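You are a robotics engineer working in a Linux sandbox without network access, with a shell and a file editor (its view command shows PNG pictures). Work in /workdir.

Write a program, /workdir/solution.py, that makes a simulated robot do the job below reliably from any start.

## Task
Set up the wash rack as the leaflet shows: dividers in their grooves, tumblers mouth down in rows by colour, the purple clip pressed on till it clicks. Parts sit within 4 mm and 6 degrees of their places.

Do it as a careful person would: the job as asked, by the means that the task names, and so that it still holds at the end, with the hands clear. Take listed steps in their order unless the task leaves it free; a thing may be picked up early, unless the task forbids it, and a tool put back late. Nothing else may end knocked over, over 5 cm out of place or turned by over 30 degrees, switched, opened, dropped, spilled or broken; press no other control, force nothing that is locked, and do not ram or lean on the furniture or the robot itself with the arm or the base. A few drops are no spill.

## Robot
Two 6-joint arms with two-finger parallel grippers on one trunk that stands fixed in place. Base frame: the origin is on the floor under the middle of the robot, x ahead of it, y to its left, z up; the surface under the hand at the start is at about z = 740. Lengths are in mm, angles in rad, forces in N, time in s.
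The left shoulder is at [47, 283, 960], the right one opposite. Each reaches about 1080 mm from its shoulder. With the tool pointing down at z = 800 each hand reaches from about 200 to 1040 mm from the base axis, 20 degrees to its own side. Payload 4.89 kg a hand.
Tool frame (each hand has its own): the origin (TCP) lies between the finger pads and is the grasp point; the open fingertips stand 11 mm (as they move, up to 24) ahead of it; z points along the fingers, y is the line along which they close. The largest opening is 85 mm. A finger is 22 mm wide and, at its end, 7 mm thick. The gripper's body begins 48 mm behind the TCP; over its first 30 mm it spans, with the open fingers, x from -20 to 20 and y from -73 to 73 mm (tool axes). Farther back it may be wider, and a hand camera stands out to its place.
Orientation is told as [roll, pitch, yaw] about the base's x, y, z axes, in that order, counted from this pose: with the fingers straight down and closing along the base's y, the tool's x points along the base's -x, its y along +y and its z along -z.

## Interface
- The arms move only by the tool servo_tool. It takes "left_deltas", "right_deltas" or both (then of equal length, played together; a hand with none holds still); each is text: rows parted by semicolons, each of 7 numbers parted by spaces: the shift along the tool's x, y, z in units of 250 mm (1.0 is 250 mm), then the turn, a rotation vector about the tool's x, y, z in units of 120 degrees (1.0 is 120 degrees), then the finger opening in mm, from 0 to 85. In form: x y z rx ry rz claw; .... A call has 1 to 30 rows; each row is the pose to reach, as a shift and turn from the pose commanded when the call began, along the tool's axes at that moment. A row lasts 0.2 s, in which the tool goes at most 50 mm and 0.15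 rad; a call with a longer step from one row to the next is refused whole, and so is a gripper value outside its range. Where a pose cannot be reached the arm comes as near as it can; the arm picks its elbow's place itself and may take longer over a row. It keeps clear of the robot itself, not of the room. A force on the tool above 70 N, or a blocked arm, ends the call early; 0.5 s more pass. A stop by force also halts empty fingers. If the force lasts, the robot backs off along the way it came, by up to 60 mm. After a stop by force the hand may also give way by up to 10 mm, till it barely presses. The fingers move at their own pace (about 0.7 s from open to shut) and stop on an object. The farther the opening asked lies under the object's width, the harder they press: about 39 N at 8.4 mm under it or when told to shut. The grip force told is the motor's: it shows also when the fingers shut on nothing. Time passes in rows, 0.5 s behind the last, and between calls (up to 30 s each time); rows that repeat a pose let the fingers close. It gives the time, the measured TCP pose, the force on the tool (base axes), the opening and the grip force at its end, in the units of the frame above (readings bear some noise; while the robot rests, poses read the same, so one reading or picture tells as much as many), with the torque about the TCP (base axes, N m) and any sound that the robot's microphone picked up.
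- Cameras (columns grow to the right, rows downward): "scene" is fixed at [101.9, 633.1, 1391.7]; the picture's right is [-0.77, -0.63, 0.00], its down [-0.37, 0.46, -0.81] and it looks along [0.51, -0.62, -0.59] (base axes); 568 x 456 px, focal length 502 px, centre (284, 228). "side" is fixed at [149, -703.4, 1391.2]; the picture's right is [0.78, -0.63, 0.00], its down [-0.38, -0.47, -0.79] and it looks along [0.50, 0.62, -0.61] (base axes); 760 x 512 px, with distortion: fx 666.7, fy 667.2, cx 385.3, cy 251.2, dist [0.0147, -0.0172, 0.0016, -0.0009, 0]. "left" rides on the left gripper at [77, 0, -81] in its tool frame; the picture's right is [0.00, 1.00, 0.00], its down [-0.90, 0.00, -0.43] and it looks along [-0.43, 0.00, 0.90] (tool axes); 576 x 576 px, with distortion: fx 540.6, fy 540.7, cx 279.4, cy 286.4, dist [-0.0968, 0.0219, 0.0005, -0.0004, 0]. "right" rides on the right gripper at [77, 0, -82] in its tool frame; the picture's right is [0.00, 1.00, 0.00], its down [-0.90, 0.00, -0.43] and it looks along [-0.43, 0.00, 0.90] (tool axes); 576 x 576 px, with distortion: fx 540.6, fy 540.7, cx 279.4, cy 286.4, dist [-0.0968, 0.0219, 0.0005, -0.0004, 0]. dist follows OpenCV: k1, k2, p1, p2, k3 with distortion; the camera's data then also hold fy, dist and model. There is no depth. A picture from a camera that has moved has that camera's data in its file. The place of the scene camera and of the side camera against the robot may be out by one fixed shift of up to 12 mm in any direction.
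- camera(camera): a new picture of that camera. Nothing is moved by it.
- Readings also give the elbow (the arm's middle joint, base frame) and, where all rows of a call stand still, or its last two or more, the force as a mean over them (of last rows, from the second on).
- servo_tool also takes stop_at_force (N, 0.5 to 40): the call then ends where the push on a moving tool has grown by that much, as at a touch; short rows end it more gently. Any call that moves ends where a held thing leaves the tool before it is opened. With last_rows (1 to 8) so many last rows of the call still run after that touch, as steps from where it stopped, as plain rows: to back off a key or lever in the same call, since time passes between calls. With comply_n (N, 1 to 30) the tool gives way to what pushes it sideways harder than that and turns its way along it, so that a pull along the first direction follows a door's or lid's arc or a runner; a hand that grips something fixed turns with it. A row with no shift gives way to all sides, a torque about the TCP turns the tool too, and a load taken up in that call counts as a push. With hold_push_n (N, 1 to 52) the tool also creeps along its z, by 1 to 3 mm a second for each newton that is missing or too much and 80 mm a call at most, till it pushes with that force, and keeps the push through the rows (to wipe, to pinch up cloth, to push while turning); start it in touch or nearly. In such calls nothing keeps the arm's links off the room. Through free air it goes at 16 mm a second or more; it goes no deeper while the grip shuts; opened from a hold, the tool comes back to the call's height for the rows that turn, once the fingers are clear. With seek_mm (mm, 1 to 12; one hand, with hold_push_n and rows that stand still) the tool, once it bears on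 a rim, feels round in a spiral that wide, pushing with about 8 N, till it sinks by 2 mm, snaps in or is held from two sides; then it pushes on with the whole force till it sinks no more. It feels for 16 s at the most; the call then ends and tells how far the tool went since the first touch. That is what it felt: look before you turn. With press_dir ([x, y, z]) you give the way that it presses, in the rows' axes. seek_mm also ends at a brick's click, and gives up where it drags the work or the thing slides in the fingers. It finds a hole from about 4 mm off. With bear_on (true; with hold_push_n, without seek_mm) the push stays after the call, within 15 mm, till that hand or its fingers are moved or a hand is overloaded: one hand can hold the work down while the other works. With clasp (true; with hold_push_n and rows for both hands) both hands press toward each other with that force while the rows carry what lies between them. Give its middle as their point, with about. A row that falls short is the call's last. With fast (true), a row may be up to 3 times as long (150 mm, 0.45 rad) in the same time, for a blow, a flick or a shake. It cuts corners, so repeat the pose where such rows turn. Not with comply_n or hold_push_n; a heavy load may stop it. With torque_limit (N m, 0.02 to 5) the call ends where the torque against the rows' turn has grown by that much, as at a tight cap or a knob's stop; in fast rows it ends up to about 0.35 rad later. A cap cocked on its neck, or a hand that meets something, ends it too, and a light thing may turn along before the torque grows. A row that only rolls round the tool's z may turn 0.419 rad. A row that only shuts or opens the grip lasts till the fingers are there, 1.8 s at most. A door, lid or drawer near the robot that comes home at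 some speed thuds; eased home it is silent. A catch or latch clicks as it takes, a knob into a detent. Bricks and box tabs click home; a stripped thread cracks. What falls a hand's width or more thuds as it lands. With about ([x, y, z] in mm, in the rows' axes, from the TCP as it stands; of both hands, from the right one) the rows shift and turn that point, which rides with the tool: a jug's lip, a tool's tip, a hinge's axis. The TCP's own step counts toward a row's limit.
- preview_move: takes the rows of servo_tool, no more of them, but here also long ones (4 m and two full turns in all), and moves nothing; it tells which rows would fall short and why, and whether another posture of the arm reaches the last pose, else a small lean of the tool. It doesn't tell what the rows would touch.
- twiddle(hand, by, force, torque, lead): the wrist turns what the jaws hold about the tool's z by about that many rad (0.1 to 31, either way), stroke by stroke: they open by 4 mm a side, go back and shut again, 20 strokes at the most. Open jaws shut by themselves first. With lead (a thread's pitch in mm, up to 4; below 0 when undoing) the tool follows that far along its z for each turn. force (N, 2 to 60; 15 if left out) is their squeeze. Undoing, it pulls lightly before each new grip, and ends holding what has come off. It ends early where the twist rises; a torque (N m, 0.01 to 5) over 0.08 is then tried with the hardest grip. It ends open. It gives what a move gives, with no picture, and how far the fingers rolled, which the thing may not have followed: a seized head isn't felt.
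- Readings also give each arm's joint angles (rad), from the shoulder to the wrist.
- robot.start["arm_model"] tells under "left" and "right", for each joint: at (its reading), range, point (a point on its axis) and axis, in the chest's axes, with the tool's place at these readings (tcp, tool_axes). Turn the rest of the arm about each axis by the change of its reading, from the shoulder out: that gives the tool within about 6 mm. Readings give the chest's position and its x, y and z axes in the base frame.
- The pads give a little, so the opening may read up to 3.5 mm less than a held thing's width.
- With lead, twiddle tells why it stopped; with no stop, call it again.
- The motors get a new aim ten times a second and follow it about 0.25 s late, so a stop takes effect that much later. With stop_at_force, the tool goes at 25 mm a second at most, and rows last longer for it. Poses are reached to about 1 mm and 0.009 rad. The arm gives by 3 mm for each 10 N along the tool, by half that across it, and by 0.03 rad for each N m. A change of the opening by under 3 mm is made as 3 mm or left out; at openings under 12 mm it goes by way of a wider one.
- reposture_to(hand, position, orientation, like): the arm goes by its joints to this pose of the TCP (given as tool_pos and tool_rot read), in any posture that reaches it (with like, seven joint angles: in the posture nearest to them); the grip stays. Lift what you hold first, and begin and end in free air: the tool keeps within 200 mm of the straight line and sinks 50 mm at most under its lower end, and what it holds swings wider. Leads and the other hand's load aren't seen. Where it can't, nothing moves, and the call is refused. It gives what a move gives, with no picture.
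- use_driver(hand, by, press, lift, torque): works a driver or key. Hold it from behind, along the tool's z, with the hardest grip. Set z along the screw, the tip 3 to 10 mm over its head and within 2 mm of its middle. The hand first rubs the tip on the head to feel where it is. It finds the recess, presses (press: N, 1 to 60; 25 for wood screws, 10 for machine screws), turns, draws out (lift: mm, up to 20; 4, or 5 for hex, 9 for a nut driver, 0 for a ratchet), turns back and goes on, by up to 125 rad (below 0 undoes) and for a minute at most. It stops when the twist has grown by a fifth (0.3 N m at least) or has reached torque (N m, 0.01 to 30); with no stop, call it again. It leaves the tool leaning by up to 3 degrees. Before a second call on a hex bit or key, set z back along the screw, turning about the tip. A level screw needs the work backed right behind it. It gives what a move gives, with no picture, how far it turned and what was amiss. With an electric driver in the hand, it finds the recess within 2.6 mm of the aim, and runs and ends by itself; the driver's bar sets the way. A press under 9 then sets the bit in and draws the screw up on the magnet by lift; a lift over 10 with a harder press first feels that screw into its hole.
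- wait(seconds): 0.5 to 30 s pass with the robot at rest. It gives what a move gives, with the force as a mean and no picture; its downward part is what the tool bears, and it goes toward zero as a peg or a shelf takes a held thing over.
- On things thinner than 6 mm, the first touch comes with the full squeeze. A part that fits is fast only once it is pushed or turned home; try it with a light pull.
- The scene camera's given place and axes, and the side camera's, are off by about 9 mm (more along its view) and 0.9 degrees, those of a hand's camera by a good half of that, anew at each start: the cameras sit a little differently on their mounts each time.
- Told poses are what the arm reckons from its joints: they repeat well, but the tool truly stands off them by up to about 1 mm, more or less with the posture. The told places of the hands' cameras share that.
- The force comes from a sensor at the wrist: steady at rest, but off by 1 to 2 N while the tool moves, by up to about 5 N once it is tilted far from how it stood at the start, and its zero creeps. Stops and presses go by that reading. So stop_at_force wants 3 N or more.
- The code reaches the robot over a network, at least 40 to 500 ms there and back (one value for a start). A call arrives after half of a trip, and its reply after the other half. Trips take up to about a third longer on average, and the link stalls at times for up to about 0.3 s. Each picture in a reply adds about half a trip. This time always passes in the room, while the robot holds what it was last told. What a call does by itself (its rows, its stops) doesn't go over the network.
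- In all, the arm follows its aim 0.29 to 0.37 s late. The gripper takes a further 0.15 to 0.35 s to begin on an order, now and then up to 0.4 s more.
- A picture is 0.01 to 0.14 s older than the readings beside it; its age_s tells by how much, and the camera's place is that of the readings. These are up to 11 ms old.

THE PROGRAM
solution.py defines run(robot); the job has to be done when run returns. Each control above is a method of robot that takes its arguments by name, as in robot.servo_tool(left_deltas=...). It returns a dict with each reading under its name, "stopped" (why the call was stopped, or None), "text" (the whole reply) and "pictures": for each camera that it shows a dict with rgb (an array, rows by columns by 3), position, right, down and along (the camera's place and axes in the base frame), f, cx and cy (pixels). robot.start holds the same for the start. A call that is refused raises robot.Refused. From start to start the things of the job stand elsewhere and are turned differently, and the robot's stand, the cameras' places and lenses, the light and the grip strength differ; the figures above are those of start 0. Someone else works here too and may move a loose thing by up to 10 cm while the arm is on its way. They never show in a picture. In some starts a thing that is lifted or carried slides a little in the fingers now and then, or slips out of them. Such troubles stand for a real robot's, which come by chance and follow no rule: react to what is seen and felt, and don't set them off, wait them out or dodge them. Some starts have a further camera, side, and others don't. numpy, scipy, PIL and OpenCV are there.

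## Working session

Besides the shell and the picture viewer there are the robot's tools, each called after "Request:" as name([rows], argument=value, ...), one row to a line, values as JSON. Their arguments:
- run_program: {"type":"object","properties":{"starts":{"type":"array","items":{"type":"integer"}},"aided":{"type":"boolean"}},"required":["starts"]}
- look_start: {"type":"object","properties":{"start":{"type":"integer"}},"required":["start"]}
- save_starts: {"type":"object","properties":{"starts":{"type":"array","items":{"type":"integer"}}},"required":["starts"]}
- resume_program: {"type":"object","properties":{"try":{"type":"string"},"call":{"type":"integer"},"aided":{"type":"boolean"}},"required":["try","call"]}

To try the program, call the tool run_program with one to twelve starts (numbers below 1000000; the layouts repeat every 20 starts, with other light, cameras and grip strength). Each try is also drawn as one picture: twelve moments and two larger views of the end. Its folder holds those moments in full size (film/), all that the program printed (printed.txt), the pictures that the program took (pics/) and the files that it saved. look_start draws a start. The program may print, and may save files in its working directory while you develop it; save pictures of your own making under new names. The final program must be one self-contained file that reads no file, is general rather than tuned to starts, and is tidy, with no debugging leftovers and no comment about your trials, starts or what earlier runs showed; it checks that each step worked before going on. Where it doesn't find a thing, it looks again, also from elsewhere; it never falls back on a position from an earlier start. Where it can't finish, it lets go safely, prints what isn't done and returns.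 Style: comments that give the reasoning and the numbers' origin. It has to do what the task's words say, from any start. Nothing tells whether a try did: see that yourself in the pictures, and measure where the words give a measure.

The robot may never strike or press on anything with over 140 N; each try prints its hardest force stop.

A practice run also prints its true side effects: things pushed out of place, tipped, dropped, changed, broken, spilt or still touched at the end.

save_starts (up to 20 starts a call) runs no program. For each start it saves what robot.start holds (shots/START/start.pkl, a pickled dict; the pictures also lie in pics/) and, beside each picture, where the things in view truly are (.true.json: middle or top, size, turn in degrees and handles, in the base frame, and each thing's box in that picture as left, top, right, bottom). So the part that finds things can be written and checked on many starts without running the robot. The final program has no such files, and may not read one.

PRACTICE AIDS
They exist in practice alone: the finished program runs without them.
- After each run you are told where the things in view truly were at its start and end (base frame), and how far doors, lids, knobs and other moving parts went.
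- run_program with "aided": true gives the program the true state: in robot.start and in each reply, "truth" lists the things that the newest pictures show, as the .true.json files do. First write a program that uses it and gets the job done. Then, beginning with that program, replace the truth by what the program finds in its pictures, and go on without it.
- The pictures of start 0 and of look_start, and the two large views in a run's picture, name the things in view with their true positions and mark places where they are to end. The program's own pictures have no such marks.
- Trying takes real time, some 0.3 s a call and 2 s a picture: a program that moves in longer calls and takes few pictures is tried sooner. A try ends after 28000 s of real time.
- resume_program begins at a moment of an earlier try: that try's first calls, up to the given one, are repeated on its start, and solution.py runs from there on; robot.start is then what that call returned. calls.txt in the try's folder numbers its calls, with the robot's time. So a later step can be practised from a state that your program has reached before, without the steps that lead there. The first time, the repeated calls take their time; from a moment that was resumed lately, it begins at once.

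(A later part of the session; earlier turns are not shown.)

```bash
cd /workdir && cat src/d_job.py
```

```text
CELL = 70.0
KINDS = {"blue": Divider, "yellow": Divider, "purple": Clip, "red": Tumbler, "green": Tumbler, "orange": Tumbler}


class Place:
    """Where a part of a colour belongs in the rack's frame, and how far beside that it is to go in."""

    def __init__(self, colour, pose, entry=(0, 0, 0)):
        self.colour, self.pose, self.entry = colour, pose, np.array(entry, float)


CLIP_PLACE = Place("purple", Pose((RACK_HALF - RACK_WALL / 2, 0, RACK_HEIGHT)))
PLACES = [*(Place("blue", Pose((0, y, RACK_FLOOR))) for y in (-GROOVE, GROOVE)),
          *(Place("yellow", Pose((x, 0, RACK_FLOOR), turn(EZ, np.pi / 2))) for x in (-GROOVE, GROOVE)),
          CLIP_PLACE,
          *(Place(colour, Pose((x, y, RACK_FLOOR)), (-1.8 * (x > 0 and y == 0), 0, 0))
            for colour, x in (("red", -CELL), ("green", 0), ("orange", CELL)) for y in (-CELL, 0, CELL))]


class Scene:
    """What is known of the things on the table, and the ways of finding out."""

    def __init__(self, robot):
        self.left, self.right = Arm(robot, "left"), Arm(robot, "right")
        self.rack = None
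        self.loose, self.seated, self.slots, self.footing = [], {}, [], []

    def use(self, arm):
        """Takes the other arm out of the way."""
        other = self.right if arm is self.left else self.left
        if other.pose.gap_to(other.rest)[0] > 30:
            other.travel(other.rest)
        return arm

    def arms_for(self, colour, point):
        """Both arms, first the one on whose side a point is; over the rack, the one that works with this colour."""
        aside = point[1] - self.rack.p[1] + (-170 if KINDS[colour] is Tumbler else 170)
        return (self.left, self.right) if aside > 0 else (self.right, self.left)

    def parts(self):
        for place, part in self.seated.items():
            part.pose = self.rack * place.pose
        return self.loose + list(self.seated.values())

    def blocks(self, but=None):
        return (rack_blocks(self.rack) + [block for slot in self.slots for block in stand_blocks(slot)]
                + [part.block() for part in self.parts() if part is not but])

    def in_rack(self, point, margin=0):
        return np.abs(self.rack.inv()(point)[:2]).max() < RACK_HALF + margin

    def look_at(self, arm, spot, distance, swing=0.0):
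        """A picture of a spot from above, or None where the arm cannot get there."""
        pose = arm.viewpoint(spot, distance, arm.heading_to(spot) + swing)
        if pose is None:
            return None
        self.use(arm).travel(pose, None if arm.part else 85)
        return arm.look()

    def survey(self):
        """Finds the rack, calibrates both cameras on it and notes what stands on either side of it."""
        for arm, y in ((self.right, -330), (self.left, 60)):
            arm.neutral = None
            self.use(arm).travel(Pose((560, y, 1220), DOWN), 85)
            view = arm.look()
            arm.neutral, arm.fix = view.neutral, match_fingers([view])[0]
        view.correct(arm.fix)
        for spot in ((700, 0), (650, 200), (650, -200), (850, 0), (550, 0)):
            rough, _ = find_rack(view, arm.table, view.on_level(view.centre, arm.table)[0], 230, True)
            view = self.look_at(arm, rough(30 * EZ), 400)
            self.rack, agree = find_rack(view, arm.table, rough.p, 90, True) if view else (None, 0)
            dbg('rack', rough.p, agree)
            if agree > 0.6:
                break
            view = self.look_at(arm, np.array([*spot, arm.table]), 520)
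        else:
            raise Trouble("the rack was not found")
        views = self.calibrate(self.left)
        scores = nub_scores(self.rack, views)
        dbg('nubs', scores)
        if np.diff(np.sort(scores))[-1] < 0.5:
            raise Trouble("the rack's white nubs were not found")
        self.rack = self.rack * spins(4)[scores.argmax()]
        self.calibrate(self.right)
        for colour, aside in (("red", -300), ("blue", 330)):
            self.take_stock(colour, self.rack.p + aside * EY)
        self.footing = [self.rack([x, y, 0]) for x in (-RACK_HALF, RACK_HALF) for y in (-RACK_HALF, RACK_HALF)]
        self.footing += [part.pose.p for part in self.loose]

    def calibrate(self, arm):
        heading, views = self.use(arm).heading_to(self.rack.p), {}
        for distance, yaw in ((350, 0), (330, 1.4), (220, 0.5), (330, -1.4)):
            arm.travel(arm.viewpoint(self.rack(30 * EZ), distance, heading + yaw))
            views[distance, yaw] = arm.look(anchored=False)
        views = [views[key] for key in sorted(views)]
        found = calibrate(views, self.rack)
        if found is None:
            raise Trouble(f"the {arm.name} camera could not be calibrated on the rack")
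        arm.fix, self.rack = found
        arm.table = self.rack.p[2]
        dbg('cal', arm.name, arm.fix, self.rack.p)
        return views

    def renew_rack(self, arm, view, radius=0):
        """Fits the rack to a picture, if need be anywhere within a radius; tells whether that worked."""
        prior = Pose([*self.rack.p[:2], arm.table], self.rack.R)
        rack, agree = fit_rack(prior, view) if radius else fit_rack(prior, view, (1.3, 1.2))
        if agree < 0.8 and radius:
            rack, agree = max((rack, agree), find_rack(view, arm.table, prior.p, radius), key=lambda fit: fit[1])
        dbg('rack', radius, prior.inv()(rack.p), np.degrees(np.arctan2(rack.R[1, 0], rack.R[0, 0])).round(2), round(agree, 2))
        rack = facing_like(rack, prior)
        if agree < 0.6 or rack.gap_to(prior)[0] > 2 + 2 * radius:
            return False
        self.rack = rack
        return rack.gap_to(prior)[0] < 25

    def see_rack(self, arm):
        """Looks at the rack from above and renews its pose; gives the picture."""
        for distance, swing in ((330, 0), (430, 0), (330, 0), (400, 0.8), (400, -0.8), (330, 0)):
            view = self.look_at(arm, self.rack(30 * EZ), distance, swing)
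            if view and self.renew_rack(arm, view, 130):
                return view
        raise Trouble("the rack was not found")

    def take_stock(self, colour, spot):
        """Looks over a spot and renews the list of loose parts of that colour's kind there."""
        kind, arm = KINDS[colour], self.arms_for(colour, spot)[0]
        view = self.look_at(arm, spot, 480)
        if view is None:
            return
        unseen = []
        for part in [part for part in self.loose if isinstance(part, kind)]:
            if not (part.standing and kind is not Clip):
                if fit_part(part, part.pose, [view], [2, 2, 1, 0, 0, 0], (4, 2))[1] > 0.3:
                    blank_out(view, part.colour, [part])
                    continue
            self.loose.remove(part)
            if view.shows(view.project(part.pose(part.probe))).mean() < 0.8:
                unseen.append(part)
        found = []
        for colour in [colour for colour in KINDS if KINDS[colour] is kind and kind is not Clip]:
            finder, level = (standing_tumblers, 0) if kind is Tumbler else (standing_dividers, STAND_FLOOR)
            found += [(kind(colour, pose), agree) for pose, agree in finder(kind(colour), view, arm.table + level)
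                      if not self.in_rack(pose.p, 15) and np.linalg.norm(pose.p - self.rack.p) < 650]
        dbg('stock', [(p.colour, p.centre[:2].round().tolist(), round(float(a), 2)) for p, a in found], len(unseen))
        for part in [part for part, _ in sorted(found, key=lambda fit: -fit[1])] + unseen:
            if self.missing(part.colour) and all(np.linalg.norm(part.centre - other.centre) > 35 for other in self.parts()):
                part.standing = part.standing or part not in unseen
                self.loose.append(part)
        if kind is Divider:
            self.note_slots([part.pose for part, _ in found])

    def note_slots(self, poses):
        for pose in poses:
            self.slots = [slot for slot in self.slots if slot.gap_to(pose)[0] > 30] + [pose]

    def missing(self, colour):
        return sum(place.colour == colour for place in PLACES) > sum(part.colour == colour for part in self.parts())

    def hunt(self, colour, near=None):
        """Finds a part that is not on the list, in whatever attitude: first near a point, then all over the table."""
        part, level = KINDS[colour](colour), np.array([1, 1, 0])
        side = -1 if isinstance(part, Tumbler) else 1
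        spots = [] if near is None else [(near * level + self.rack.p[2] * EZ, 0)]
        spots += [(self.rack.p + (x, side * y, 0), swing) for x, swing in ((-60, 0), (30, 1), (-120, -1))
                  for y in (280, 500, 0, -280, -500)]
        for spot, swing in spots:
            view = self.look_at(self.arms_for(colour, spot)[0], spot, 450, swing)
            if view is None:
                continue
            blank_out(view, colour, self.parts())
            patches = [view.on_level(uv.mean(0), spot[2] + 30)[0] for uv in blobs(view, colour, part.least_area)]
            dbg('hunt', colour, spot, [p.round() for p in patches])
            for point in [point for point in patches if np.linalg.norm(point - spot) < 280][:2]:
                if self.locate(part, point):
                    return part
        raise Trouble(f"a {colour} {part.name} is nowhere to be seen")

    def locate(self, part, point):
        """Looks at a point from three sides for a part's pose; puts the part on the list if it is there."""
        arm, views = self.arms_for(part.colour, point)[0], []
        for swing in (-1.1, 0, 1.1):
            yaw = arm.heading_to(point) + swing
            pose = arm.eye_pose(point, part.view_distance, hand_axes(yaw, 0.2))
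            if not arm.reaches(pose):
                pose = arm.viewpoint(point, part.view_distance, yaw)
            if pose:
                self.use(arm).travel(arm.lifted(pose)[0], 85)
                views.append(arm.look())
                blank_out(views[-1], part.colour, self.parts())
                views[-1].blocks = self.blocks()
        part.pose, agree = search_pose(part, views, point) if len(views) > 1 else (None, 0)
        dbg('locate', part.pose and (part.centre, part.pose.R[2], part.pose.R[:, 0]), agree)
        if agree < 0.45:
            return False
        if part.pose.R[2, 2] > np.cos(0.07):
            part.pose = part.turned(part.pose, Rotation.align_vectors(part.pose.R[2], EZ)[0].as_matrix())
        self.loose.append(part)
        return True

    def free_spots(self, part):
        """Bare spots of the table near a part: they lie between things that were seen standing on it."""
        table = self.rack.p[2]
        if (part.pose(part.points)[:, 2]).min() < table + 4:
            self.footing.append(part.centre)
        hull = cv2.convexHull(np.float32(self.footing)[:, :2].copy())
        grid = part.centre * [1, 1, 0] + [(x, y, table) for x in range(-300, 301, 20) for y in range(-400, 401, 20)]
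        room = np.min([block.distance(grid) for block in self.blocks(part)], axis=0)
        spots = []
        for spot in sorted(grid[room > np.ptp(part.points[:, 2]) / 2 + 20], key=lambda spot: np.linalg.norm(spot - part.centre)):
            if (cv2.pointPolygonTest(hull, tuple(spot[:2]), True) > -1 and spot[0] < self.rack.p[0] + 60
                    and not self.in_rack(spot) and all(np.linalg.norm(spot - other) > 70 for other in spots)):
                spots.append(spot)
        return spots[:6]


class Job(Scene):
    def __init__(self, robot):
        super().__init__(robot)
        self.clicked, self.mislaid = False, None

    def next_step(self):
        """The first thing that is still to be done, as a method and its arguments; None when all is done."""
        if not self.footing:
            return (self.survey,)
        for place in PLACES:
            if place not in self.seated:
                return self.fill, place
            if place is CLIP_PLACE and not self.clicked:
                return (self.press_clip,)
        return None

    def recover(self, trouble):
        """Sets back what a hand still holds, and forgets what is no longer known."""
        if isinstance(trouble, Mislaid):
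            self.mislaid = trouble.part.colour, trouble.near
            self.loose = [part for part in self.loose if part is not trouble.part]
            self.seated = {place: part for place, part in self.seated.items() if part is not trouble.part}
        for arm in (self.left, self.right):
            if arm.part:
                part = arm.part
                try:
                    self.set_down(arm, part.pose)
                except Trouble:
                    pass
                self.recover(Mislaid(part, arm.pose.p, "was set back"))

    def fill(self, place):
        """Brings a part to a place, or one step nearer to that."""
        kind = KINDS[place.colour]
        if self.mislaid:
            (colour, near), self.mislaid = self.mislaid, None
            if self.adopt(self.hunt(colour, near)):
                return
        wanted = [part.centre for part in self.loose if part.colour == place.colour and part.standing]
        if wanted:
            self.take_stock(place.colour, np.mean(wanted, 0) * [1, 1, 0] + self.rack.p[2] * EZ)
        for colour in KINDS:
            while KINDS[colour] is kind and self.missing(colour):
                if self.adopt(self.hunt(colour)):
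                    return
        for part in self.loose:
            if isinstance(part, kind) and not part.upright and kind is not Divider:
                return self.stand_up(part)
        plans = [(plan[0] + 3 * rank + part.standing * 100, arm, part, *plan[1:])
                 for part in self.loose if part.colour == place.colour
                 for rank, arm in enumerate(self.arms_for(part.colour, part.centre))
                 for plan in [Planner(arm, self.blocks(part)).carry(part, part.pose, self.goals(part, place))] if plan]
        if not plans:
            raise Trouble(f"there is no way to bring a {place.colour} {kind.name} to its place")
        cost, arm, part, grasp, goal = min(plans, key=lambda plan: plan[0])
        dbg('plan', part.colour, round(cost, 2), arm.name, (part.pose * grasp.pose).R[:, 2], (goal * grasp.pose).R[:, 2], grasp.pose.p, grasp.opening)
        goal = self.rack.inv() * goal
        self.take(arm, part, grasp)
        self.insert(arm, place, goal)
        self.seated[place] = part
        self.inspect(arm)

    def goals(self, part, place):
        return [(self.rack * place.pose * spin).shifted(part.proud * EZ) for spin in part.symmetry]

    def adopt(self, part):
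        """Counts a part that was found sitting in a place of its own as seated there."""
        for place in PLACES:
            if place.colour == part.colour and place not in self.seated:
                offset = (self.rack * place.pose).inv() * part.pose
                turned = min(offset.gap_to(spin)[1] for spin in part.symmetry) * (len(part.symmetry) == 2)
                if (np.hypot(*offset.p[:2]) < 2.5 and -3 < offset.p[2] < 2.5 + part.proud
                        and offset.R[2, 2] > np.cos(0.07) and turned < 0.07):
                    self.loose.remove(part)
                    self.seated[place] = part
                    return True
        return False

    def stand_up(self, part):
        """Stands a fallen part on a bare spot; where no grasp allows that, lays it down the right way round first."""
        spots = self.free_spots(part)
        for arm in self.arms_for(part.colour, part.centre):
            planner = Planner(arm, self.blocks(part))
            goals = [part.resting(spot + 1.5 * EZ, spin.R) for spot in spots for spin in spins(12)]
            plan = planner.carry(part, part.pose, goals)
            if plan is None:
                lying = [part.resting(spot + 1.5 * EZ, spin.R @ part.lying) for spot in spots[:3] for spin in spins(8)]
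                plan = planner.carry(part, part.pose, [pose for pose in lying if planner.carry(part, pose, goals)])
            if plan:
                cost, grasp, goal = plan
                dbg('stand up', round(cost, 2), (part.pose * grasp.pose).R[:, 2], (goal * grasp.pose).R[:, 2], goal.p, goal.R[2])
                self.take(arm, part, grasp)
                self.set_down(arm, goal.shifted(-1.5 * EZ))
                self.mislaid = part.colour, goal.p
                return
        raise Trouble(f"there is no way to stand the {part.colour} {part.name} up")

    def take(self, arm, part, grasp):
        """Makes sure of a part's pose from just above it, grips it and lifts it clear."""
        target = part.pose * grasp.pose
        eye, keep = target.shifted(60 * way_in(target)), None
        if isinstance(part, Divider) and part.upright:
            axes = hand_axes(np.arctan2(-target.R[1, 0], -target.R[0, 0]), -0.26)
            high = Pose(part.centre + 45 * unit(target.R[:, 0] * [1, 1, 0]) + 275 * EZ - axes @ MOUNT.p, axes)
            eye, keep = high if arm.reaches(high) else eye, above(40)
        self.use(arm).travel(eye, grasp.opening)
        spreads = [10, 10, 1, 0, 0, 100 * (len(part.symmetry) == 2)] if part.upright else [3, 3, 1, 0, 0, 20]
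        view = arm.look()
        view.blocks = self.blocks(part)
        pose, agree = fit_part(part, part.pose, [view], spreads, (6, 3, 1.5), keep)
        dbg('aim', pose.p - part.pose.p, round(agree, 2))
        if agree < 0.45:
            raise Mislaid(part, part.centre, "is not where it was")
        part.pose, target = pose, pose * grasp.pose
        arm.settle(target.shifted(40 * way_in(target)))
        if arm.feel(target, 5) and arm.pose.gap_to(target)[0] > 2.5:
            arm.move(target.shifted(60 * way_in(target)), step=15)
            raise Mislaid(part, part.centre, "could not be reached round")
        arm.grip(0)
        if not -3.6 < arm.gap - grasp.width < 3:
            arm.grip(grasp.opening)
            arm.move(target.shifted(60 * way_in(target)), step=15)
            raise Mislaid(part, part.centre, "was not between the fingers")
        miss = arm.pose.inv() * target
        miss = Pose(miss.p * [1, 0, 1], turn(EY, Rotation.from_matrix(miss.R).as_rotvec()[1]))
        arm.part, arm.grasp, arm.held = part, grasp, miss * grasp.pose.inv()
        self.loose.remove(part)
        arm.move(*arm.lifted(arm.pose), step=12)

    def set_down(self, arm, pose):
        """Lowers the held part until it bears on something at about this pose, and lets go."""
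        target = pose * arm.held.inv()
        arm.travel(target.shifted(25 * EZ))
        arm.feel(target.shifted(-2 * EZ), 4, 3)
        arm.release()

    def insert(self, arm, place, goal):
        """Carries the held part over its place (goal, in the rack's frame), feels it in and lets go."""
        part = arm.part

        def at(height, aside=np.zeros(3)):
            return self.rack * goal.shifted(aside + height * EZ) * arm.held.inv()
        arm.travel(*arm.lifted(at(0)))
        view = arm.look()
        if isinstance(part, Tumbler):
            seen, agree = fit_part(part, view.tool * arm.held, [view], [6, 0.5, 6, 10, 150, 10], axes=view.tool.R)
            seen = view.tool.inv() * seen
            dbg('in hand', seen.p - arm.held.p, np.degrees(Rotation.from_matrix(seen.R @ arm.held.R.T).as_rotvec()), round(agree, 2))
            if agree > 0.45:
                arm.held = seen
        if not self.renew_rack(arm, view):
            self.see_rack(arm)
            if not arm.reaches(at(0), at(100)):
                raise Trouble("the rack has been moved out of this grasp's reach")
            arm.travel(*arm.lifted(at(0)))
        for shift in part.shifts:
            aside = place.entry + goal.R @ shift
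            if arm.pose.p[2] > at(part.hover + 3).p[2]:
                arm.feel(at(part.hover, aside), 5)
            arm.settle(at(part.hover, aside))
            if aside.any() and isinstance(part, Tumbler) and not arm.feel(at(25, aside), 5):
                aside = np.zeros(3)
            arm.feel(at(-2, aside), part.force)
            left = arm.pose.p[2] - at(0).p[2]
            if part.slack < left < part.entered:
                arm.feel(at(-2, aside), 16)
                left = arm.pose.p[2] - at(0).p[2]
            dbg('seat', shift, (self.rack.inv()(arm.pose.p) - self.rack.inv()(at(0).p)))
            if left < part.slack:
                return arm.release()
            arm.move(at(part.hover, aside), step=12)
        raise Trouble(f"the {part.colour} {part.name} does not go in")

    def inspect(self, arm):
        """Checks the seated parts of the latest kind from above."""
        view = self.see_rack(arm)
        latest = self.parts()[-1]
        for part in reversed([part for part in self.seated.values() if type(part) is type(latest)]):
            view.blocks, top = self.blocks(part), above(part.points[:, 2].max() - 13)
            spreads = [5, 5, 0.5 if isinstance(part, Tumbler) else 3, 0, 0, 0]
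            pose, agree = fit_part(part, part.pose, [view], spreads, (5, 3, 2), top, self.rack.R)
            offset = self.rack.R.T @ (pose.p - part.pose.p)
            dbg('placed' if part is latest else '  earlier', part.colour, offset, round(agree, 2))
            if agree < (0.5 if part is latest else 0.25) or np.hypot(*offset[:2]) > 3 or offset[2] > 3.5 + part.proud:
                raise Mislaid(part, part.centre, "does not sit in its place")

    def press_clip(self):
        """Presses the clip home with the shut fingertips and listens for the click."""
        clip = self.seated[CLIP_PLACE]
        top, options = self.rack(CLIP_PLACE.pose(CLIP_HALF * EZ)), []
        for rank, arm in enumerate((self.left, self.right)):
            planner, out = Planner(arm, self.blocks(clip)), unit((top - arm.base) * [1, 1, 0])
            for lean, spin in itertools.product(np.radians([0, 8, 16, 24, 32]), spins(4)):
                axes = turn(np.cross(out, EZ), lean) @ self.rack.R @ spin.R @ DOWN
                edge = axes[:, :2] @ (np.array([11, 7]) * np.clip(-8 * axes[2, :2], -1, 1))
                pose = Pose(top - edge - tip_reach(0) * axes[:, 2], axes)
                options.append((planner.strain(pose, 0, 0) + 3 * rank + 0.3 * abs(axes[:, 0] @ self.rack.R[:, 0]), arm, pose))
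        strain, arm, pose = min(options, key=lambda option: option[0])
        if strain == np.inf:
            raise Trouble("the clip is out of reach")
        self.use(arm).travel(pose.shifted(25 * EZ), 0)
        arm.settle(pose.shifted(20 * EZ))
        touched = arm.feel(pose.shifted(-3 * EZ), 5, 3)
        heard = arm.reply["text"]
        dbg('touch', touched, arm.pose.p - pose.p)
        for force in (36, 50):
            if touched and "snap" not in heard:
                arm.play([arm.pose] * 8, hold_push_n=force, press_dir=(-arm.pose.R[2]).tolist())
                heard += arm.reply["text"]
                dbg('pressed', arm.pose.p - pose.p)
        arm.move(pose.shifted(40 * EZ), step=15)
        self.inspect(arm)
        if "snap" not in heard:
            raise Trouble("the clip has not clicked")
        self.clicked = True


def run(robot):
    job, tries = Job(robot), collections.Counter()
    while (step := job.next_step()) and tries[step] < 8:
        tries[step] += 1
        try:
            step[0](*step[1:])
        except (Trouble, robot.Refused) as trouble:
            print("Trying again:", trouble)
            dbg('TROUBLE', trouble)
            job.recover(trouble)
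    for arm in (job.left, job.right):
        arm.travel(arm.rest, 85)
    undone = [f"{place.colour} {KINDS[place.colour].name}" for place in PLACES if place not in job.seated]
    undone += [] if job.clicked else ["the clip's click"]
    print("Not done: " + ", ".join(undone) if undone else "The rack is set up.")
```

```bash
cd /workdir && cat tmp/hook.py && cat tmp/lib.py && cat tmp/s.sh && cat tmp/f.py tmp/p.py && ls runs | tail -30
```

```text
import pickle, traceback
np.set_printoptions(precision=2, suppress=True, linewidth=170)
_run = run
LOG = []
class _Spy:
    def __init__(s, robot):
        s._r = robot; s.start = dict(robot.start, arm_model={'left':{'point':[[60,420,0]]},'right':{'point':[[60,-420,0]]}}) if 'arm_model' not in robot.start else robot.start; s.Refused = robot.Refused; s.n = 0; s.last = {k: v for k, v in robot.start.items() if k not in ('pictures', 'arm_model')}; s.f = open('trace.txt', 'w'); s.k = 0
    def __getattr__(s, name):
        def call(**kw):
            r = getattr(s._r, name)(**kw); s.n += 1
            if name == 'camera':
                p = dict(r['pictures'][kw['camera']]); p['rgb'] = cv2.imencode('.png', p['rgb'])[1]
                LOG.append((s.last, p, kw['camera'], s.n)); print(s.n, 'PIC', len(LOG) - 1, kw['camera'], file=s.f)
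            elif 'time_s' in r:
                s.last = r; h = 'left' if 'left_deltas' in kw else 'right'
                extra = [l for l in r['text'].split('\n') if not l.startswith(('left_', 'right_', 'time_s', 'chest', 'left joints', 'right joints'))]
                print(s.n, r['time_s'], name[:5], h[0], r[h + '_tool_pos'], r[h + '_tool_rot'], 'F', r[h + '_force'], 'gap', r[h + '_finger_gap'], r[h + '_grasp_force'], {k: v for k, v in kw.items() if 'deltas' not in k} or '', extra or '', file=s.f)
            return r
        return call
FITS = []
_fit = fit_part
def fit_part(part, pose, views, *a, **k):
    r = _fit(part, pose, views, *a, **k)
    FITS.append((len(LOG) - 1, len(views), part.colour, (pose.p, pose.R), (r[0].p, r[0].R), r[1]))
    return r
STATES = {}
def _pp(P): return (P.p.tolist(), P.R.tolist())
def get_state(J):
    J.parts()
    part = lambda q: (q.colour, _pp(q.pose), q.standing)
    return dict(rack=_pp(J.rack), loose=[part(q) for q in J.loose], seated={PLACES.index(k): part(q) for k, q in J.seated.items()},
                slots=[_pp(q) for q in J.slots], footing=np.array(J.footing).tolist(), clicked=J.clicked, mislaid=J.mislaid and (J.mislaid[0], J.mislaid[1].tolist()),
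                arms={a.name: (a.fix.tolist(), a.neutral.tolist(), float(a.table), float(a.opening)) for a in (J.left, J.right)})
def set_state(J, S):
    def part(t):
        q = KINDS[t[0]](t[0], Pose(*t[1])); q.standing = t[2]; return q
    J.rack = Pose(*S['rack']); J.loose = [part(t) for t in S['loose']]; J.seated = {PLACES[k]: part(t) for k, t in S['seated'].items()}
    J.slots = [Pose(*q) for q in S['slots']]; J.footing = list(np.array(S['footing'])); J.clicked = S['clicked']; J.mislaid = S['mislaid'] and (S['mislaid'][0], np.array(S['mislaid'][1]))
    for a in (J.left, J.right): f, n, a.table, a.opening = S['arms'][a.name]; a.fix = np.array(f); a.neutral = np.array(n, np.float32)
_next = Job.next_step
def _next_step(J):
    if not J.footing and 'RESUME' in globals():
        set_state(J, RESUME)
        for a in (J.left, J.right): dbg('cal', a.name, a.fix, J.rack.p)
    if J.footing: STATES[J.left.robot.n] = get_state(J); print('   = STATE', J.left.robot.n, file=J.left.robot.f)
    return _next(J)
Job.next_step = _next_step
def run(robot):
    spy = _Spy(robot)
    if 'RESUME' in globals(): spy.n = RESUME['n']
    global dbg
    def dbg(*a): print('   #', *a, file=spy.f)
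    try: _run(spy)
    except Exception: print(traceback.format_exc()[-900:]); print(traceback.format_exc(), file=spy.f)
    spy.f.close(); pickle.dump(LOG, open('log.pkl', 'wb')); pickle.dump(FITS, open('fits.pkl', 'wb')); pickle.dump(STATES, open('states.pkl', 'wb'))
import glob,pickle,time,sys,os,json
for _f in sorted(glob.glob('/workdir/src/*.py')): exec(compile(open(_f).read(),_f,'exec'))
np.set_printoptions(precision=2,suppress=True,linewidth=170)
def yawof(P): return np.degrees(np.arctan2(P.R[1,0],P.R[0,0]))
def bgr(v,s=1): return cv2.resize(v.rgb[:,:,::-1].astype(np.uint8),None,fx=s,fy=s,interpolation=cv2.INTER_CUBIC)
def dots(im,uv,s=1,c=(0,0,255)):
    for u in uv:
        if abs(u).max()<5000: cv2.circle(im,tuple(np.round(((u+.5)*s-.5)*16).astype(int)),8,c,-1,shift=4)
def mont(ims,cols,out='/workdir/tmp/a.png'):
    ims=list(ims)
    while len(ims)%cols: ims.append(ims[0]*0)
    cv2.imwrite(out,np.vstack([np.hstack(ims[i:i+cols]) for i in range(0,len(ims),cols)]))
def rundir(s,n=None): return sorted(glob.glob(f'/workdir/runs/{"*" if n is None else "%03d"%n}_start{s}'))[-1]
def getlog(s,n=None):
    L=pickle.load(open(rundir(s,n)+'/log.pkl','rb'))
    for e in L: e[1]['rgb']=cv2.imdecode(e[1]['rgb'],1)
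    return L
def toolof(e): return Pose(e[0][e[2]+'_tool_pos'],Rotation.from_euler('xyz',e[0][e[2]+'_tool_rot']).as_matrix()@DOWN)
import re
def fixes(s,n):
    t=open(rundir(s,n)+'/trace.txt').read(); out={}
    for m in re.finditer(r'# cal (\w+) \[([^\]]*)\] \[([^\]]*)\]',t): out[m[1]]=(np.array(m[2].split(),float),np.array(m[3].split(),float))
    return out
class Run:
    def __init__(o,s,n):
        o.L=getlog(s,n); o.f=fixes(s,n); o.neutral={}
        for e in o.L:
            if e[2] not in o.neutral: o.neutral[e[2]]=View(e[1]).neutral
    def view(o,i):
        e=o.L[i]; fix=o.f[e[2]][0] if e[2] in o.f else np.zeros(6)
        v=View(e[1],o.neutral[e[2]],fix,e[0].get(e[2]+'_finger_gap'))
        if e[2] in('left','right'):
            v.told=v.told.shifted(toolof(e).p-v.tool.p); v.correct(fix)
        return v
def ortho(v,frame,xs,ys):
    g=np.dstack(np.meshgrid(xs,ys)+(np.zeros((len(ys),len(xs))),))
    return sample(v.rgb,v.project(frame(g)))[:,:,::-1].clip(0,255).astype(np.uint8).copy()
def dbg(*a): print('   #',*a)
class Rb: start={'chest position':[0,0,960],'arm_model':{'left':{'point':[[60,420,0]]},'right':{'point':[[60,-420,0]]}},**{h+k:v for h in('left','right') for k,v in (('_tool_pos',[600,0,1000]),('_tool_rot',[0,0,0]),('_force',[0,0,0]),('_finger_gap',85))}}
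_h=open('/workdir/tmp/hook.py').read(); exec(_h[_h.index('def _pp'):_h.index('_next = ')])
def jobat(s,n,call):
    S=pickle.load(open(rundir(s,n)+'/states.pkl','rb')); J=Job(Rb); set_state(J,S[max(k for k in S if k<=call)]); return J
#!/bin/bash
# s.sh run start : the dbg lines of a try
grep "#\|Error\|heard" /workdir/runs/$(printf %03d $1)_start$2/trace.txt | sed 's/^ *# //' | cut -c1-${3:-170}
from lib import *
# f.py start run idx[:zoom] ... : pictures with the fitted outlines
s,n=int(sys.argv[1]),int(sys.argv[2]); R=Run(s,n); F=pickle.load(open(rundir(s,n)+'/fits.pkl','rb'))
ims=[]; A=sys.argv[3:]
cols=3 if len(A) in (3,5,6,9) else min(4,len(A)); sz=640 if cols<=2 else 480 if cols==3 else 400
for a in A:
    i,z=(a.split(':')+['1'])[:2]; i=int(i); z=int(z); v=R.view(i); im=bgr(v,z); c=v.size/2
    fs=[f for f in F if f[0]-f[1]<i<=f[0]]
    if fs and fs[-1][1]>1: fs=[max([f for f in fs if f[1]>1],key=lambda f:f[5])]
    for f in fs:
        P=KINDS[f[2]](f[2],Pose(*f[4])); uv=v.project(P.pose(outline(P.solid,P.pose,v,P.spacing*2/z)[0])); dots(im,uv,z,(255,255,255)); c=uv.mean(0)
    o=(c*z-288).clip(0,576*z-576).astype(int); im=cv2.resize(im[o[1]:o[1]+576,o[0]:o[0]+576],(sz,sz),interpolation=cv2.INTER_AREA)
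    cv2.putText(im,f'{i} '+' '.join(f'{f[5]:.2f}' for f in fs[:6]),(5,22),0,.6,(0,0,255),2); ims.append(im)
mont(ims,cols)
from lib import *
# p.py start run idx... : montage of logged pictures
s,n=int(sys.argv[1]),int(sys.argv[2]); L=getlog(s,n)
ids=[int(a) for a in sys.argv[3:]]
cols=3 if len(ids) in (3,5,6,9) else min(4,len(ids)); sz=576 if cols<=2 else 480 if cols==3 else 400
ims=[]
for i in ids:
    im=cv2.resize(L[i][1]['rgb'][:,:,::-1].copy(),(sz,sz),interpolation=cv2.INTER_AREA); cv2.putText(im,str(i),(5,22),0,.7,(0,0,255),2); ims.append(im)
mont(ims,cols)
009_start13
009_start15
009_start16
009_start2
009_start3
009_start5
009_start6
009_start9
010_start0
011_start1
011_start2
011_start3
011_start4
012_start4
013_start21
013_start22
013_start25
013_start26
014_start20
014_start23
014_start24
014_start27
014_start28
014_start29
014_start30
014_start31
014_start32
014_start33
014_start34
014_start35
```

```bash
cd /workdir && cat tmp/t15.py tmp/t13.py; tmp/s.sh 14 23 200 | head -80
```

```text
from lib import *
def dbg(*a): print('   #',*a)
class Rb: start={'chest position':[0,0,960],'arm_model':{'left':{'point':[[60,420,0]]},'right':{'point':[[60,-420,0]]}},**{h+k:v for h in('left','right') for k,v in (('_tool_pos',[600,0,1000]),('_tool_rot',[0,0,0]),('_force',[0,0,0]),('_finger_gap',85))}}
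out={}
if not os.path.exists('lay.pkl'):
  for s in range(20):
    V=pickle.load(open(rundir(s,7 if s<10 else 8)+'/views.pkl','rb'))
    vs=[View(V[i][1],gap=85) for i in range(3)]
    for v in vs: v.correct(match_fingers([v])[0])
    vr,vl,vc=vs
    r,a=find_rack(vc,740,(720,20),220,True); r=Pose([*r.p[:2],740],r.R); sc=nub_scores(fit_rack(r,vc,height_free=True)[0],[vc]); r=r*spins(4)[sc.argmax()]
    parts=[(c,p) for c in('blue','yellow') for p,_ in standing_dividers(Divider(c),vl,746.5)[:2]]+[(c,p) for c in('red','green','orange') for p,_ in standing_tumblers(Tumbler(c),vr,740)[:3]]
    b=blobs(vl,'purple',100); cl=vl.on_level(b[0].mean(0),750)[0]
    out[s]=((r.p,r.R),[(c,p.p,p.R) for c,p in parts],cl); print(s,r.p.round(),round(yawof(r)),round(a,2),sc.round(1),len(parts),cl.round())
  pickle.dump(out,open('lay.pkl','wb'))
LAY=pickle.load(open('lay.pkl','rb'))
def mkjob(s):
    r,parts,cl=LAY[s]; J=Job(Rb); J.rack=Pose(*r); J.loose=[KINDS[c](c,Pose(p,R)) for c,p,R in parts]
    J.note_slots([p.pose for p in J.loose if isinstance(p,Divider)])
    J.footing=[J.rack([x,y,0]) for x in(-109,109) for y in(-109,109)]+[p.pose.p for p in J.loose]
    return J,cl
if __name__=='__main__':
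  for s in range(20):
    J,cl=mkjob(s); C=Clip('purple'); C.pose=C.resting(np.array([*cl[:2],740]),np.eye(3)); J.loose.append(C); t=time.time(); o=[]
    for place in PLACES:
        pl=[(plan[0]+3*k,arm,part,*plan[1:]) for part in J.loose if part.colour==place.colour for k,arm in enumerate(J.arms_for(part.colour,part.centre)) for plan in [Planner(arm,J.blocks(part)).carry(part,part.pose,J.goals(part,place))] if plan]
        if not pl: o.append('XX'); continue
        c,arm,part,g,goal=min(pl,key=lambda p:p[0]); J.loose.remove(part); J.seated[place]=part
        o.append(f"{c:.1f}{arm.name[0]}{np.degrees(np.arccos(-(goal*g.pose).R[2,2])):.0f}"+('e' if isinstance(part,Clip) and g.width>30 else '')+(f'@{g.pose.p[0]:.0f}' if isinstance(part,Divider) and abs(g.pose.p[0])>8 else ''))
    print(s,J.rack.p[:2].round(),' '.join(o),round(time.time()-t))
from lib import *
for s,n in [(s,9) for s in [0,2,3,5,6,9,10,13,15,16]]+[(s,11) for s in (1,2,3,4)]:
    L=getlog(s,n); v=View(L[1 if n==9 else 2][1],gap=85); v.correct(match_fingers([v])[0]); r0,q=find_rack(v,738,(700,20),200,True); print(s,round(q,2),end=' ')
    for h,ids in ((('left',(5,2,3,7)),('right',(13,10,11,15))) if n==9 else (('left',(5,3,4,6)),('right',(9,7,8,10)))):
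        vs=[View(L[i][1],View(L[0 if h=='left' or n==11 else 18][1]).neutral if 0 else None,gap=85) for i in ids]
        nt=View(L[{(9,'left'):0,(9,'right'):18,(11,'left'):1,(11,'right'):0}[n,h]][1]).neutral
        vs=[View(L[i][1],nt,gap=85) for i in ids]
        c=calibrate(vs,r0)
        if c is None: print('   fail',end=''); continue
        f,r=c; print('|',r.p.round(1),np.array([rack_agreement(r,v) for v in vs]),np.sort(nub_scores(r,vs))[-2:].round(1),end=' ')
    print()
rack [753.66  50.81 739.51] 0.9672131147540983
cal left [ 0.65 -0.57  3.96  5.39 -1.67 -2.57] [760.08  49.15 739.01]
nubs [2.21 0.1  0.28 0.49]
TROUBLE the right camera could not be calibrated on the rack
rack [758.62  54.36 739.52] 0.9689119170984456
cal left [ 1.03 -0.54  3.88  5.51 -3.29  0.25] [759.96  48.97 739.05]
nubs [2.27 0.11 0.29 0.51]
cal right [ 4.12  0.87 -8.    4.92 -0.88  6.56] [761.09  49.06 739.38]
stock [('red', [630.0, -358.0], 1.0), ('red', [649.0, -252.0], 1.0), ('red', [755.0, -238.0], 1.0), ('green', [634.0, -159.0], 1.0), ('green', [770.0, -150.0], 0.98), ('green', [841.0, -265.0], 0.9), 
stock [('blue', [740.0, 288.0], 0.98), ('blue', [737.0, 387.0], 0.98), ('yellow', [739.0, 337.0], 0.97), ('yellow', [742.0, 238.0], 0.93)] 0
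stock [('blue', [740.0, 287.0], 0.98), ('blue', [737.0, 387.0], 0.81), ('yellow', [739.0, 337.0], 0.98), ('yellow', [741.0, 237.0], 0.9)] 0
plan blue 100.39 left [ 0.  0. -1.] [ 0.  0. -1.] [ 0.    0.   46.16] 28
aim [ 0.45  0.47 -0.24] 0.8
rack 0 [-0.72 -0.25  0.  ] 36.34 0.93
seat (0, 0, 0) [-0.61 -0.21 -0.44]
rack 130 [-0.06  0.03  0.  ] 36.32 0.96
placed blue [-1.1  -0.28 -0.63] 0.88
stock [('blue', [740.0, 287.0], 0.94), ('yellow', [739.0, 338.0], 0.99), ('yellow', [742.0, 237.0], 0.98)] 0
plan blue 100.59 left [ 0.  0. -1.] [ 0.  0. -1.] [ 0.    0.   46.16] 28
aim [ 0.86  0.18 -0.11] 0.82
rack 0 [-0.15 -0.05  0.  ] 36.34 1.0
seat (0, 0, 0) [ 0.38 -0.27 -0.21]
rack 130 [0.19 0.01 0.  ] 36.32 0.95
placed blue [ 0.01  0.01 -0.62] 0.84
  earlier blue [-1.2  -0.05 -0.06] 0.89
stock [('yellow', [739.0, 338.0], 0.99), ('yellow', [742.0, 237.0], 0.98)] 0
plan yellow 100.27 left [ 0.  0. -1.] [ 0.  0. -1.] [ 0.    0.   46.16] 28
aim [-0.02  0.08  0.04] 0.97
rack 0 [ 0.06 -0.31  0.  ] 36.3 0.98
seat (0, 0, 0) [-0.52  0.71 -0.26]
rack 130 [-0.23 -0.02  0.  ] 36.3 0.96
placed yellow [-0.11  0.9  -0.26] 0.95
  earlier blue [-0.27  0.19 -0.39] 0.82
  earlier blue [-0.85 -0.17 -0.45] 0.83
stock [('yellow', [743.0, 237.0], 0.99)] 0
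plan yellow 101.15 left [ 0.  0. -1.] [ 0.  0. -1.] [ 0.    0.   46.16] 28
aim [ 0.04  0.17 -0.14] 0.95
rack 0 [0.2  0.49 0.  ] 36.33 0.82
seat (0, 0, 0) [ 0.3  -0.12 -0.34]
rack 130 [-0.2  -0.09  0.  ] 36.31 0.95
placed yellow [0.18 0.84 0.44] 0.95
  earlier yellow [-0.08  0.86 -0.53] 0.96
  earlier blue [-0.11 -0.03 -1.03] 0.81
  earlier blue [-0.4   0.07 -0.32] 0.81
hunt purple [700.47 328.37 739.05] [array([568., 283., 769.])]
locate (array([571.18, 280.72, 746.81]), array([-1.  , -0.  ,  0.02]), array([ 0.02,  0.01, -1.  ])) 0.9791271347248577
stand up 6.52 [-0.4  -0.27 -0.87] [ 0.43 -0.75 -0.5 ] [571.18 280.72 758.55] [0. 0. 1.]
aim [1.12 0.48 1.2 ] 0.84
hunt purple [571.18 280.72 739.05] [array([568., 280., 769.])]
locate (array([572.16, 279.99, 758.43]), array([-0.,  0.,  1.]), array([ 0.5 , -0.86, -0.  ])) 0.9320557491289199
plan purple 0.59 left [ 0.  0. -1.] [ 0.  0. -1.] [ 0.    0.   18.07] 35
aim [-0.22 -0.17  1.28] 0.61
rack 0 [ 0.32 -0.08  0.  ] 36.33 0.6
seat (0, 0, 0) [ 0.46  0.23 12.46]
seat (2, 0, 0) [-1.3  -0.47 12.56]
seat (-2, 0, 0) [ 1.7   0.06 15.36]
seat (0, 3.5, 0) [-0.58 -3.72  3.26]
rack 130 [-0.6  -0.15  0.  ] 36.15 0.98
placed purple [ 1.15 -3.33  3.09] 0.67
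TROUBLE the purple clip does not sit in its place
hunt purple [845.98 110.55 739.05] [array([869., 102., 769.])]
locate (array([847.91, 107.59, 805.36]), array([0.01, 0.16, 0.99]), array([-0.81, -0.59,  0.01])) 0.6123893805309735
plan purple 0.91 left [ 0.09 -0.13 -0.99] [ 0.  0. -1.] [ 0.    0.   18.07] 35
aim [-0.57  1.3   1.37] 0.39
TROUBLE the purple clip is not where it was
hunt purple [847.91 107.59 739.05] [array([869., 102., 769.])]
locate (array([847.76, 107.68, 805.4 ]), array([-0.  , -0.16,  0.99]), array([ 0.81,  0.59, -0.  ])) 0.6389380530973451
plan purple 0.91 left [ 0.09 -0.13 -0.99] [ 0.  0. -1.] [ 0.    0.   18.07] 35
aim [-0.01  0.99  0.75] 0.51
rack 0 [0.11 0.38 0.  ] 36.38 0.68
seat (0, 0, 0) [-0.29  0.2  -1.32]
rack 130 [ 0.02 -0.14  0.  ] 36.36 0.95
placed purple [-0.46  0.1   3.04] 0.97
touch True [0.38 0.27 1.65]
236 410.1 servo l [846.0, 111.5, 843.7] [0.007, 0.0, -0.933] F [-9.4, 2.9, 35.7] gap 0.0 26.1 {'hold_push_n': 36, 'press_dir': [-0.002999995500002025, -0.0019999896666796834, 0.9999935000130417]} ['he
pressed [0.28 0.37 0.45]
rack 130 [-0.09  0.09  0.  ] 36.35 0.98
placed purple [-0.74  0.66  2.46] 0.95
stock [('red', [630.0, -359.0], 1.0), ('red', [649.0, -252.0], 1.0), ('red', [756.0, -238.0], 1.0), ('green', [634.0, -159.0], 1.0), ('green', [770.0, -150.0], 0.97), ('green', [841.0, -265.0], 0.85),
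plan red 101.64 right [ 0.  0. -1.] [ 0.  0. -1.] [ 0.    0.   81.13] 72
```

```bash
cd /workdir/tmp && grep -n "PIC\|#" ../runs/014_start23/trace.txt | sed -n 1,30p | cut -c1-120; python p.py 23 14 7 8 9 10 18 19 20 21
```

```text
3:3 PIC 0 right
6:6 PIC 1 left
8:8 PIC 2 left
9:   # rack [753.66  50.81 739.51] 0.9672131147540983
11:10 PIC 3 left
13:12 PIC 4 left
15:14 PIC 5 left
17:16 PIC 6 left
18:   # cal left [ 0.65 -0.57  3.96  5.39 -1.67 -2.57] [760.08  49.15 739.01]
19:   # nubs [2.21 0.1  0.28 0.49]
22:19 PIC 7 right
24:21 PIC 8 right
26:23 PIC 9 right
28:25 PIC 10 right
29:   # TROUBLE the right camera could not be calibrated on the rack
31:27 PIC 11 right
34:30 PIC 12 left
36:32 PIC 13 left
37:   # rack [758.62  54.36 739.52] 0.9689119170984456
39:34 PIC 14 left
41:36 PIC 15 left
43:38 PIC 16 left
45:40 PIC 17 left
46:   # cal left [ 1.03 -0.54  3.88  5.51 -3.29  0.25] [759.96  48.97 739.05]
47:   # nubs [2.27 0.11 0.29 0.51]
50:43 PIC 18 right
52:45 PIC 19 right
54:47 PIC 20 right
56:49 PIC 21 right
57:   # cal right [ 4.12  0.87 -8.    4.92 -0.88  6.56] [761.09  49.06 739.38]
```

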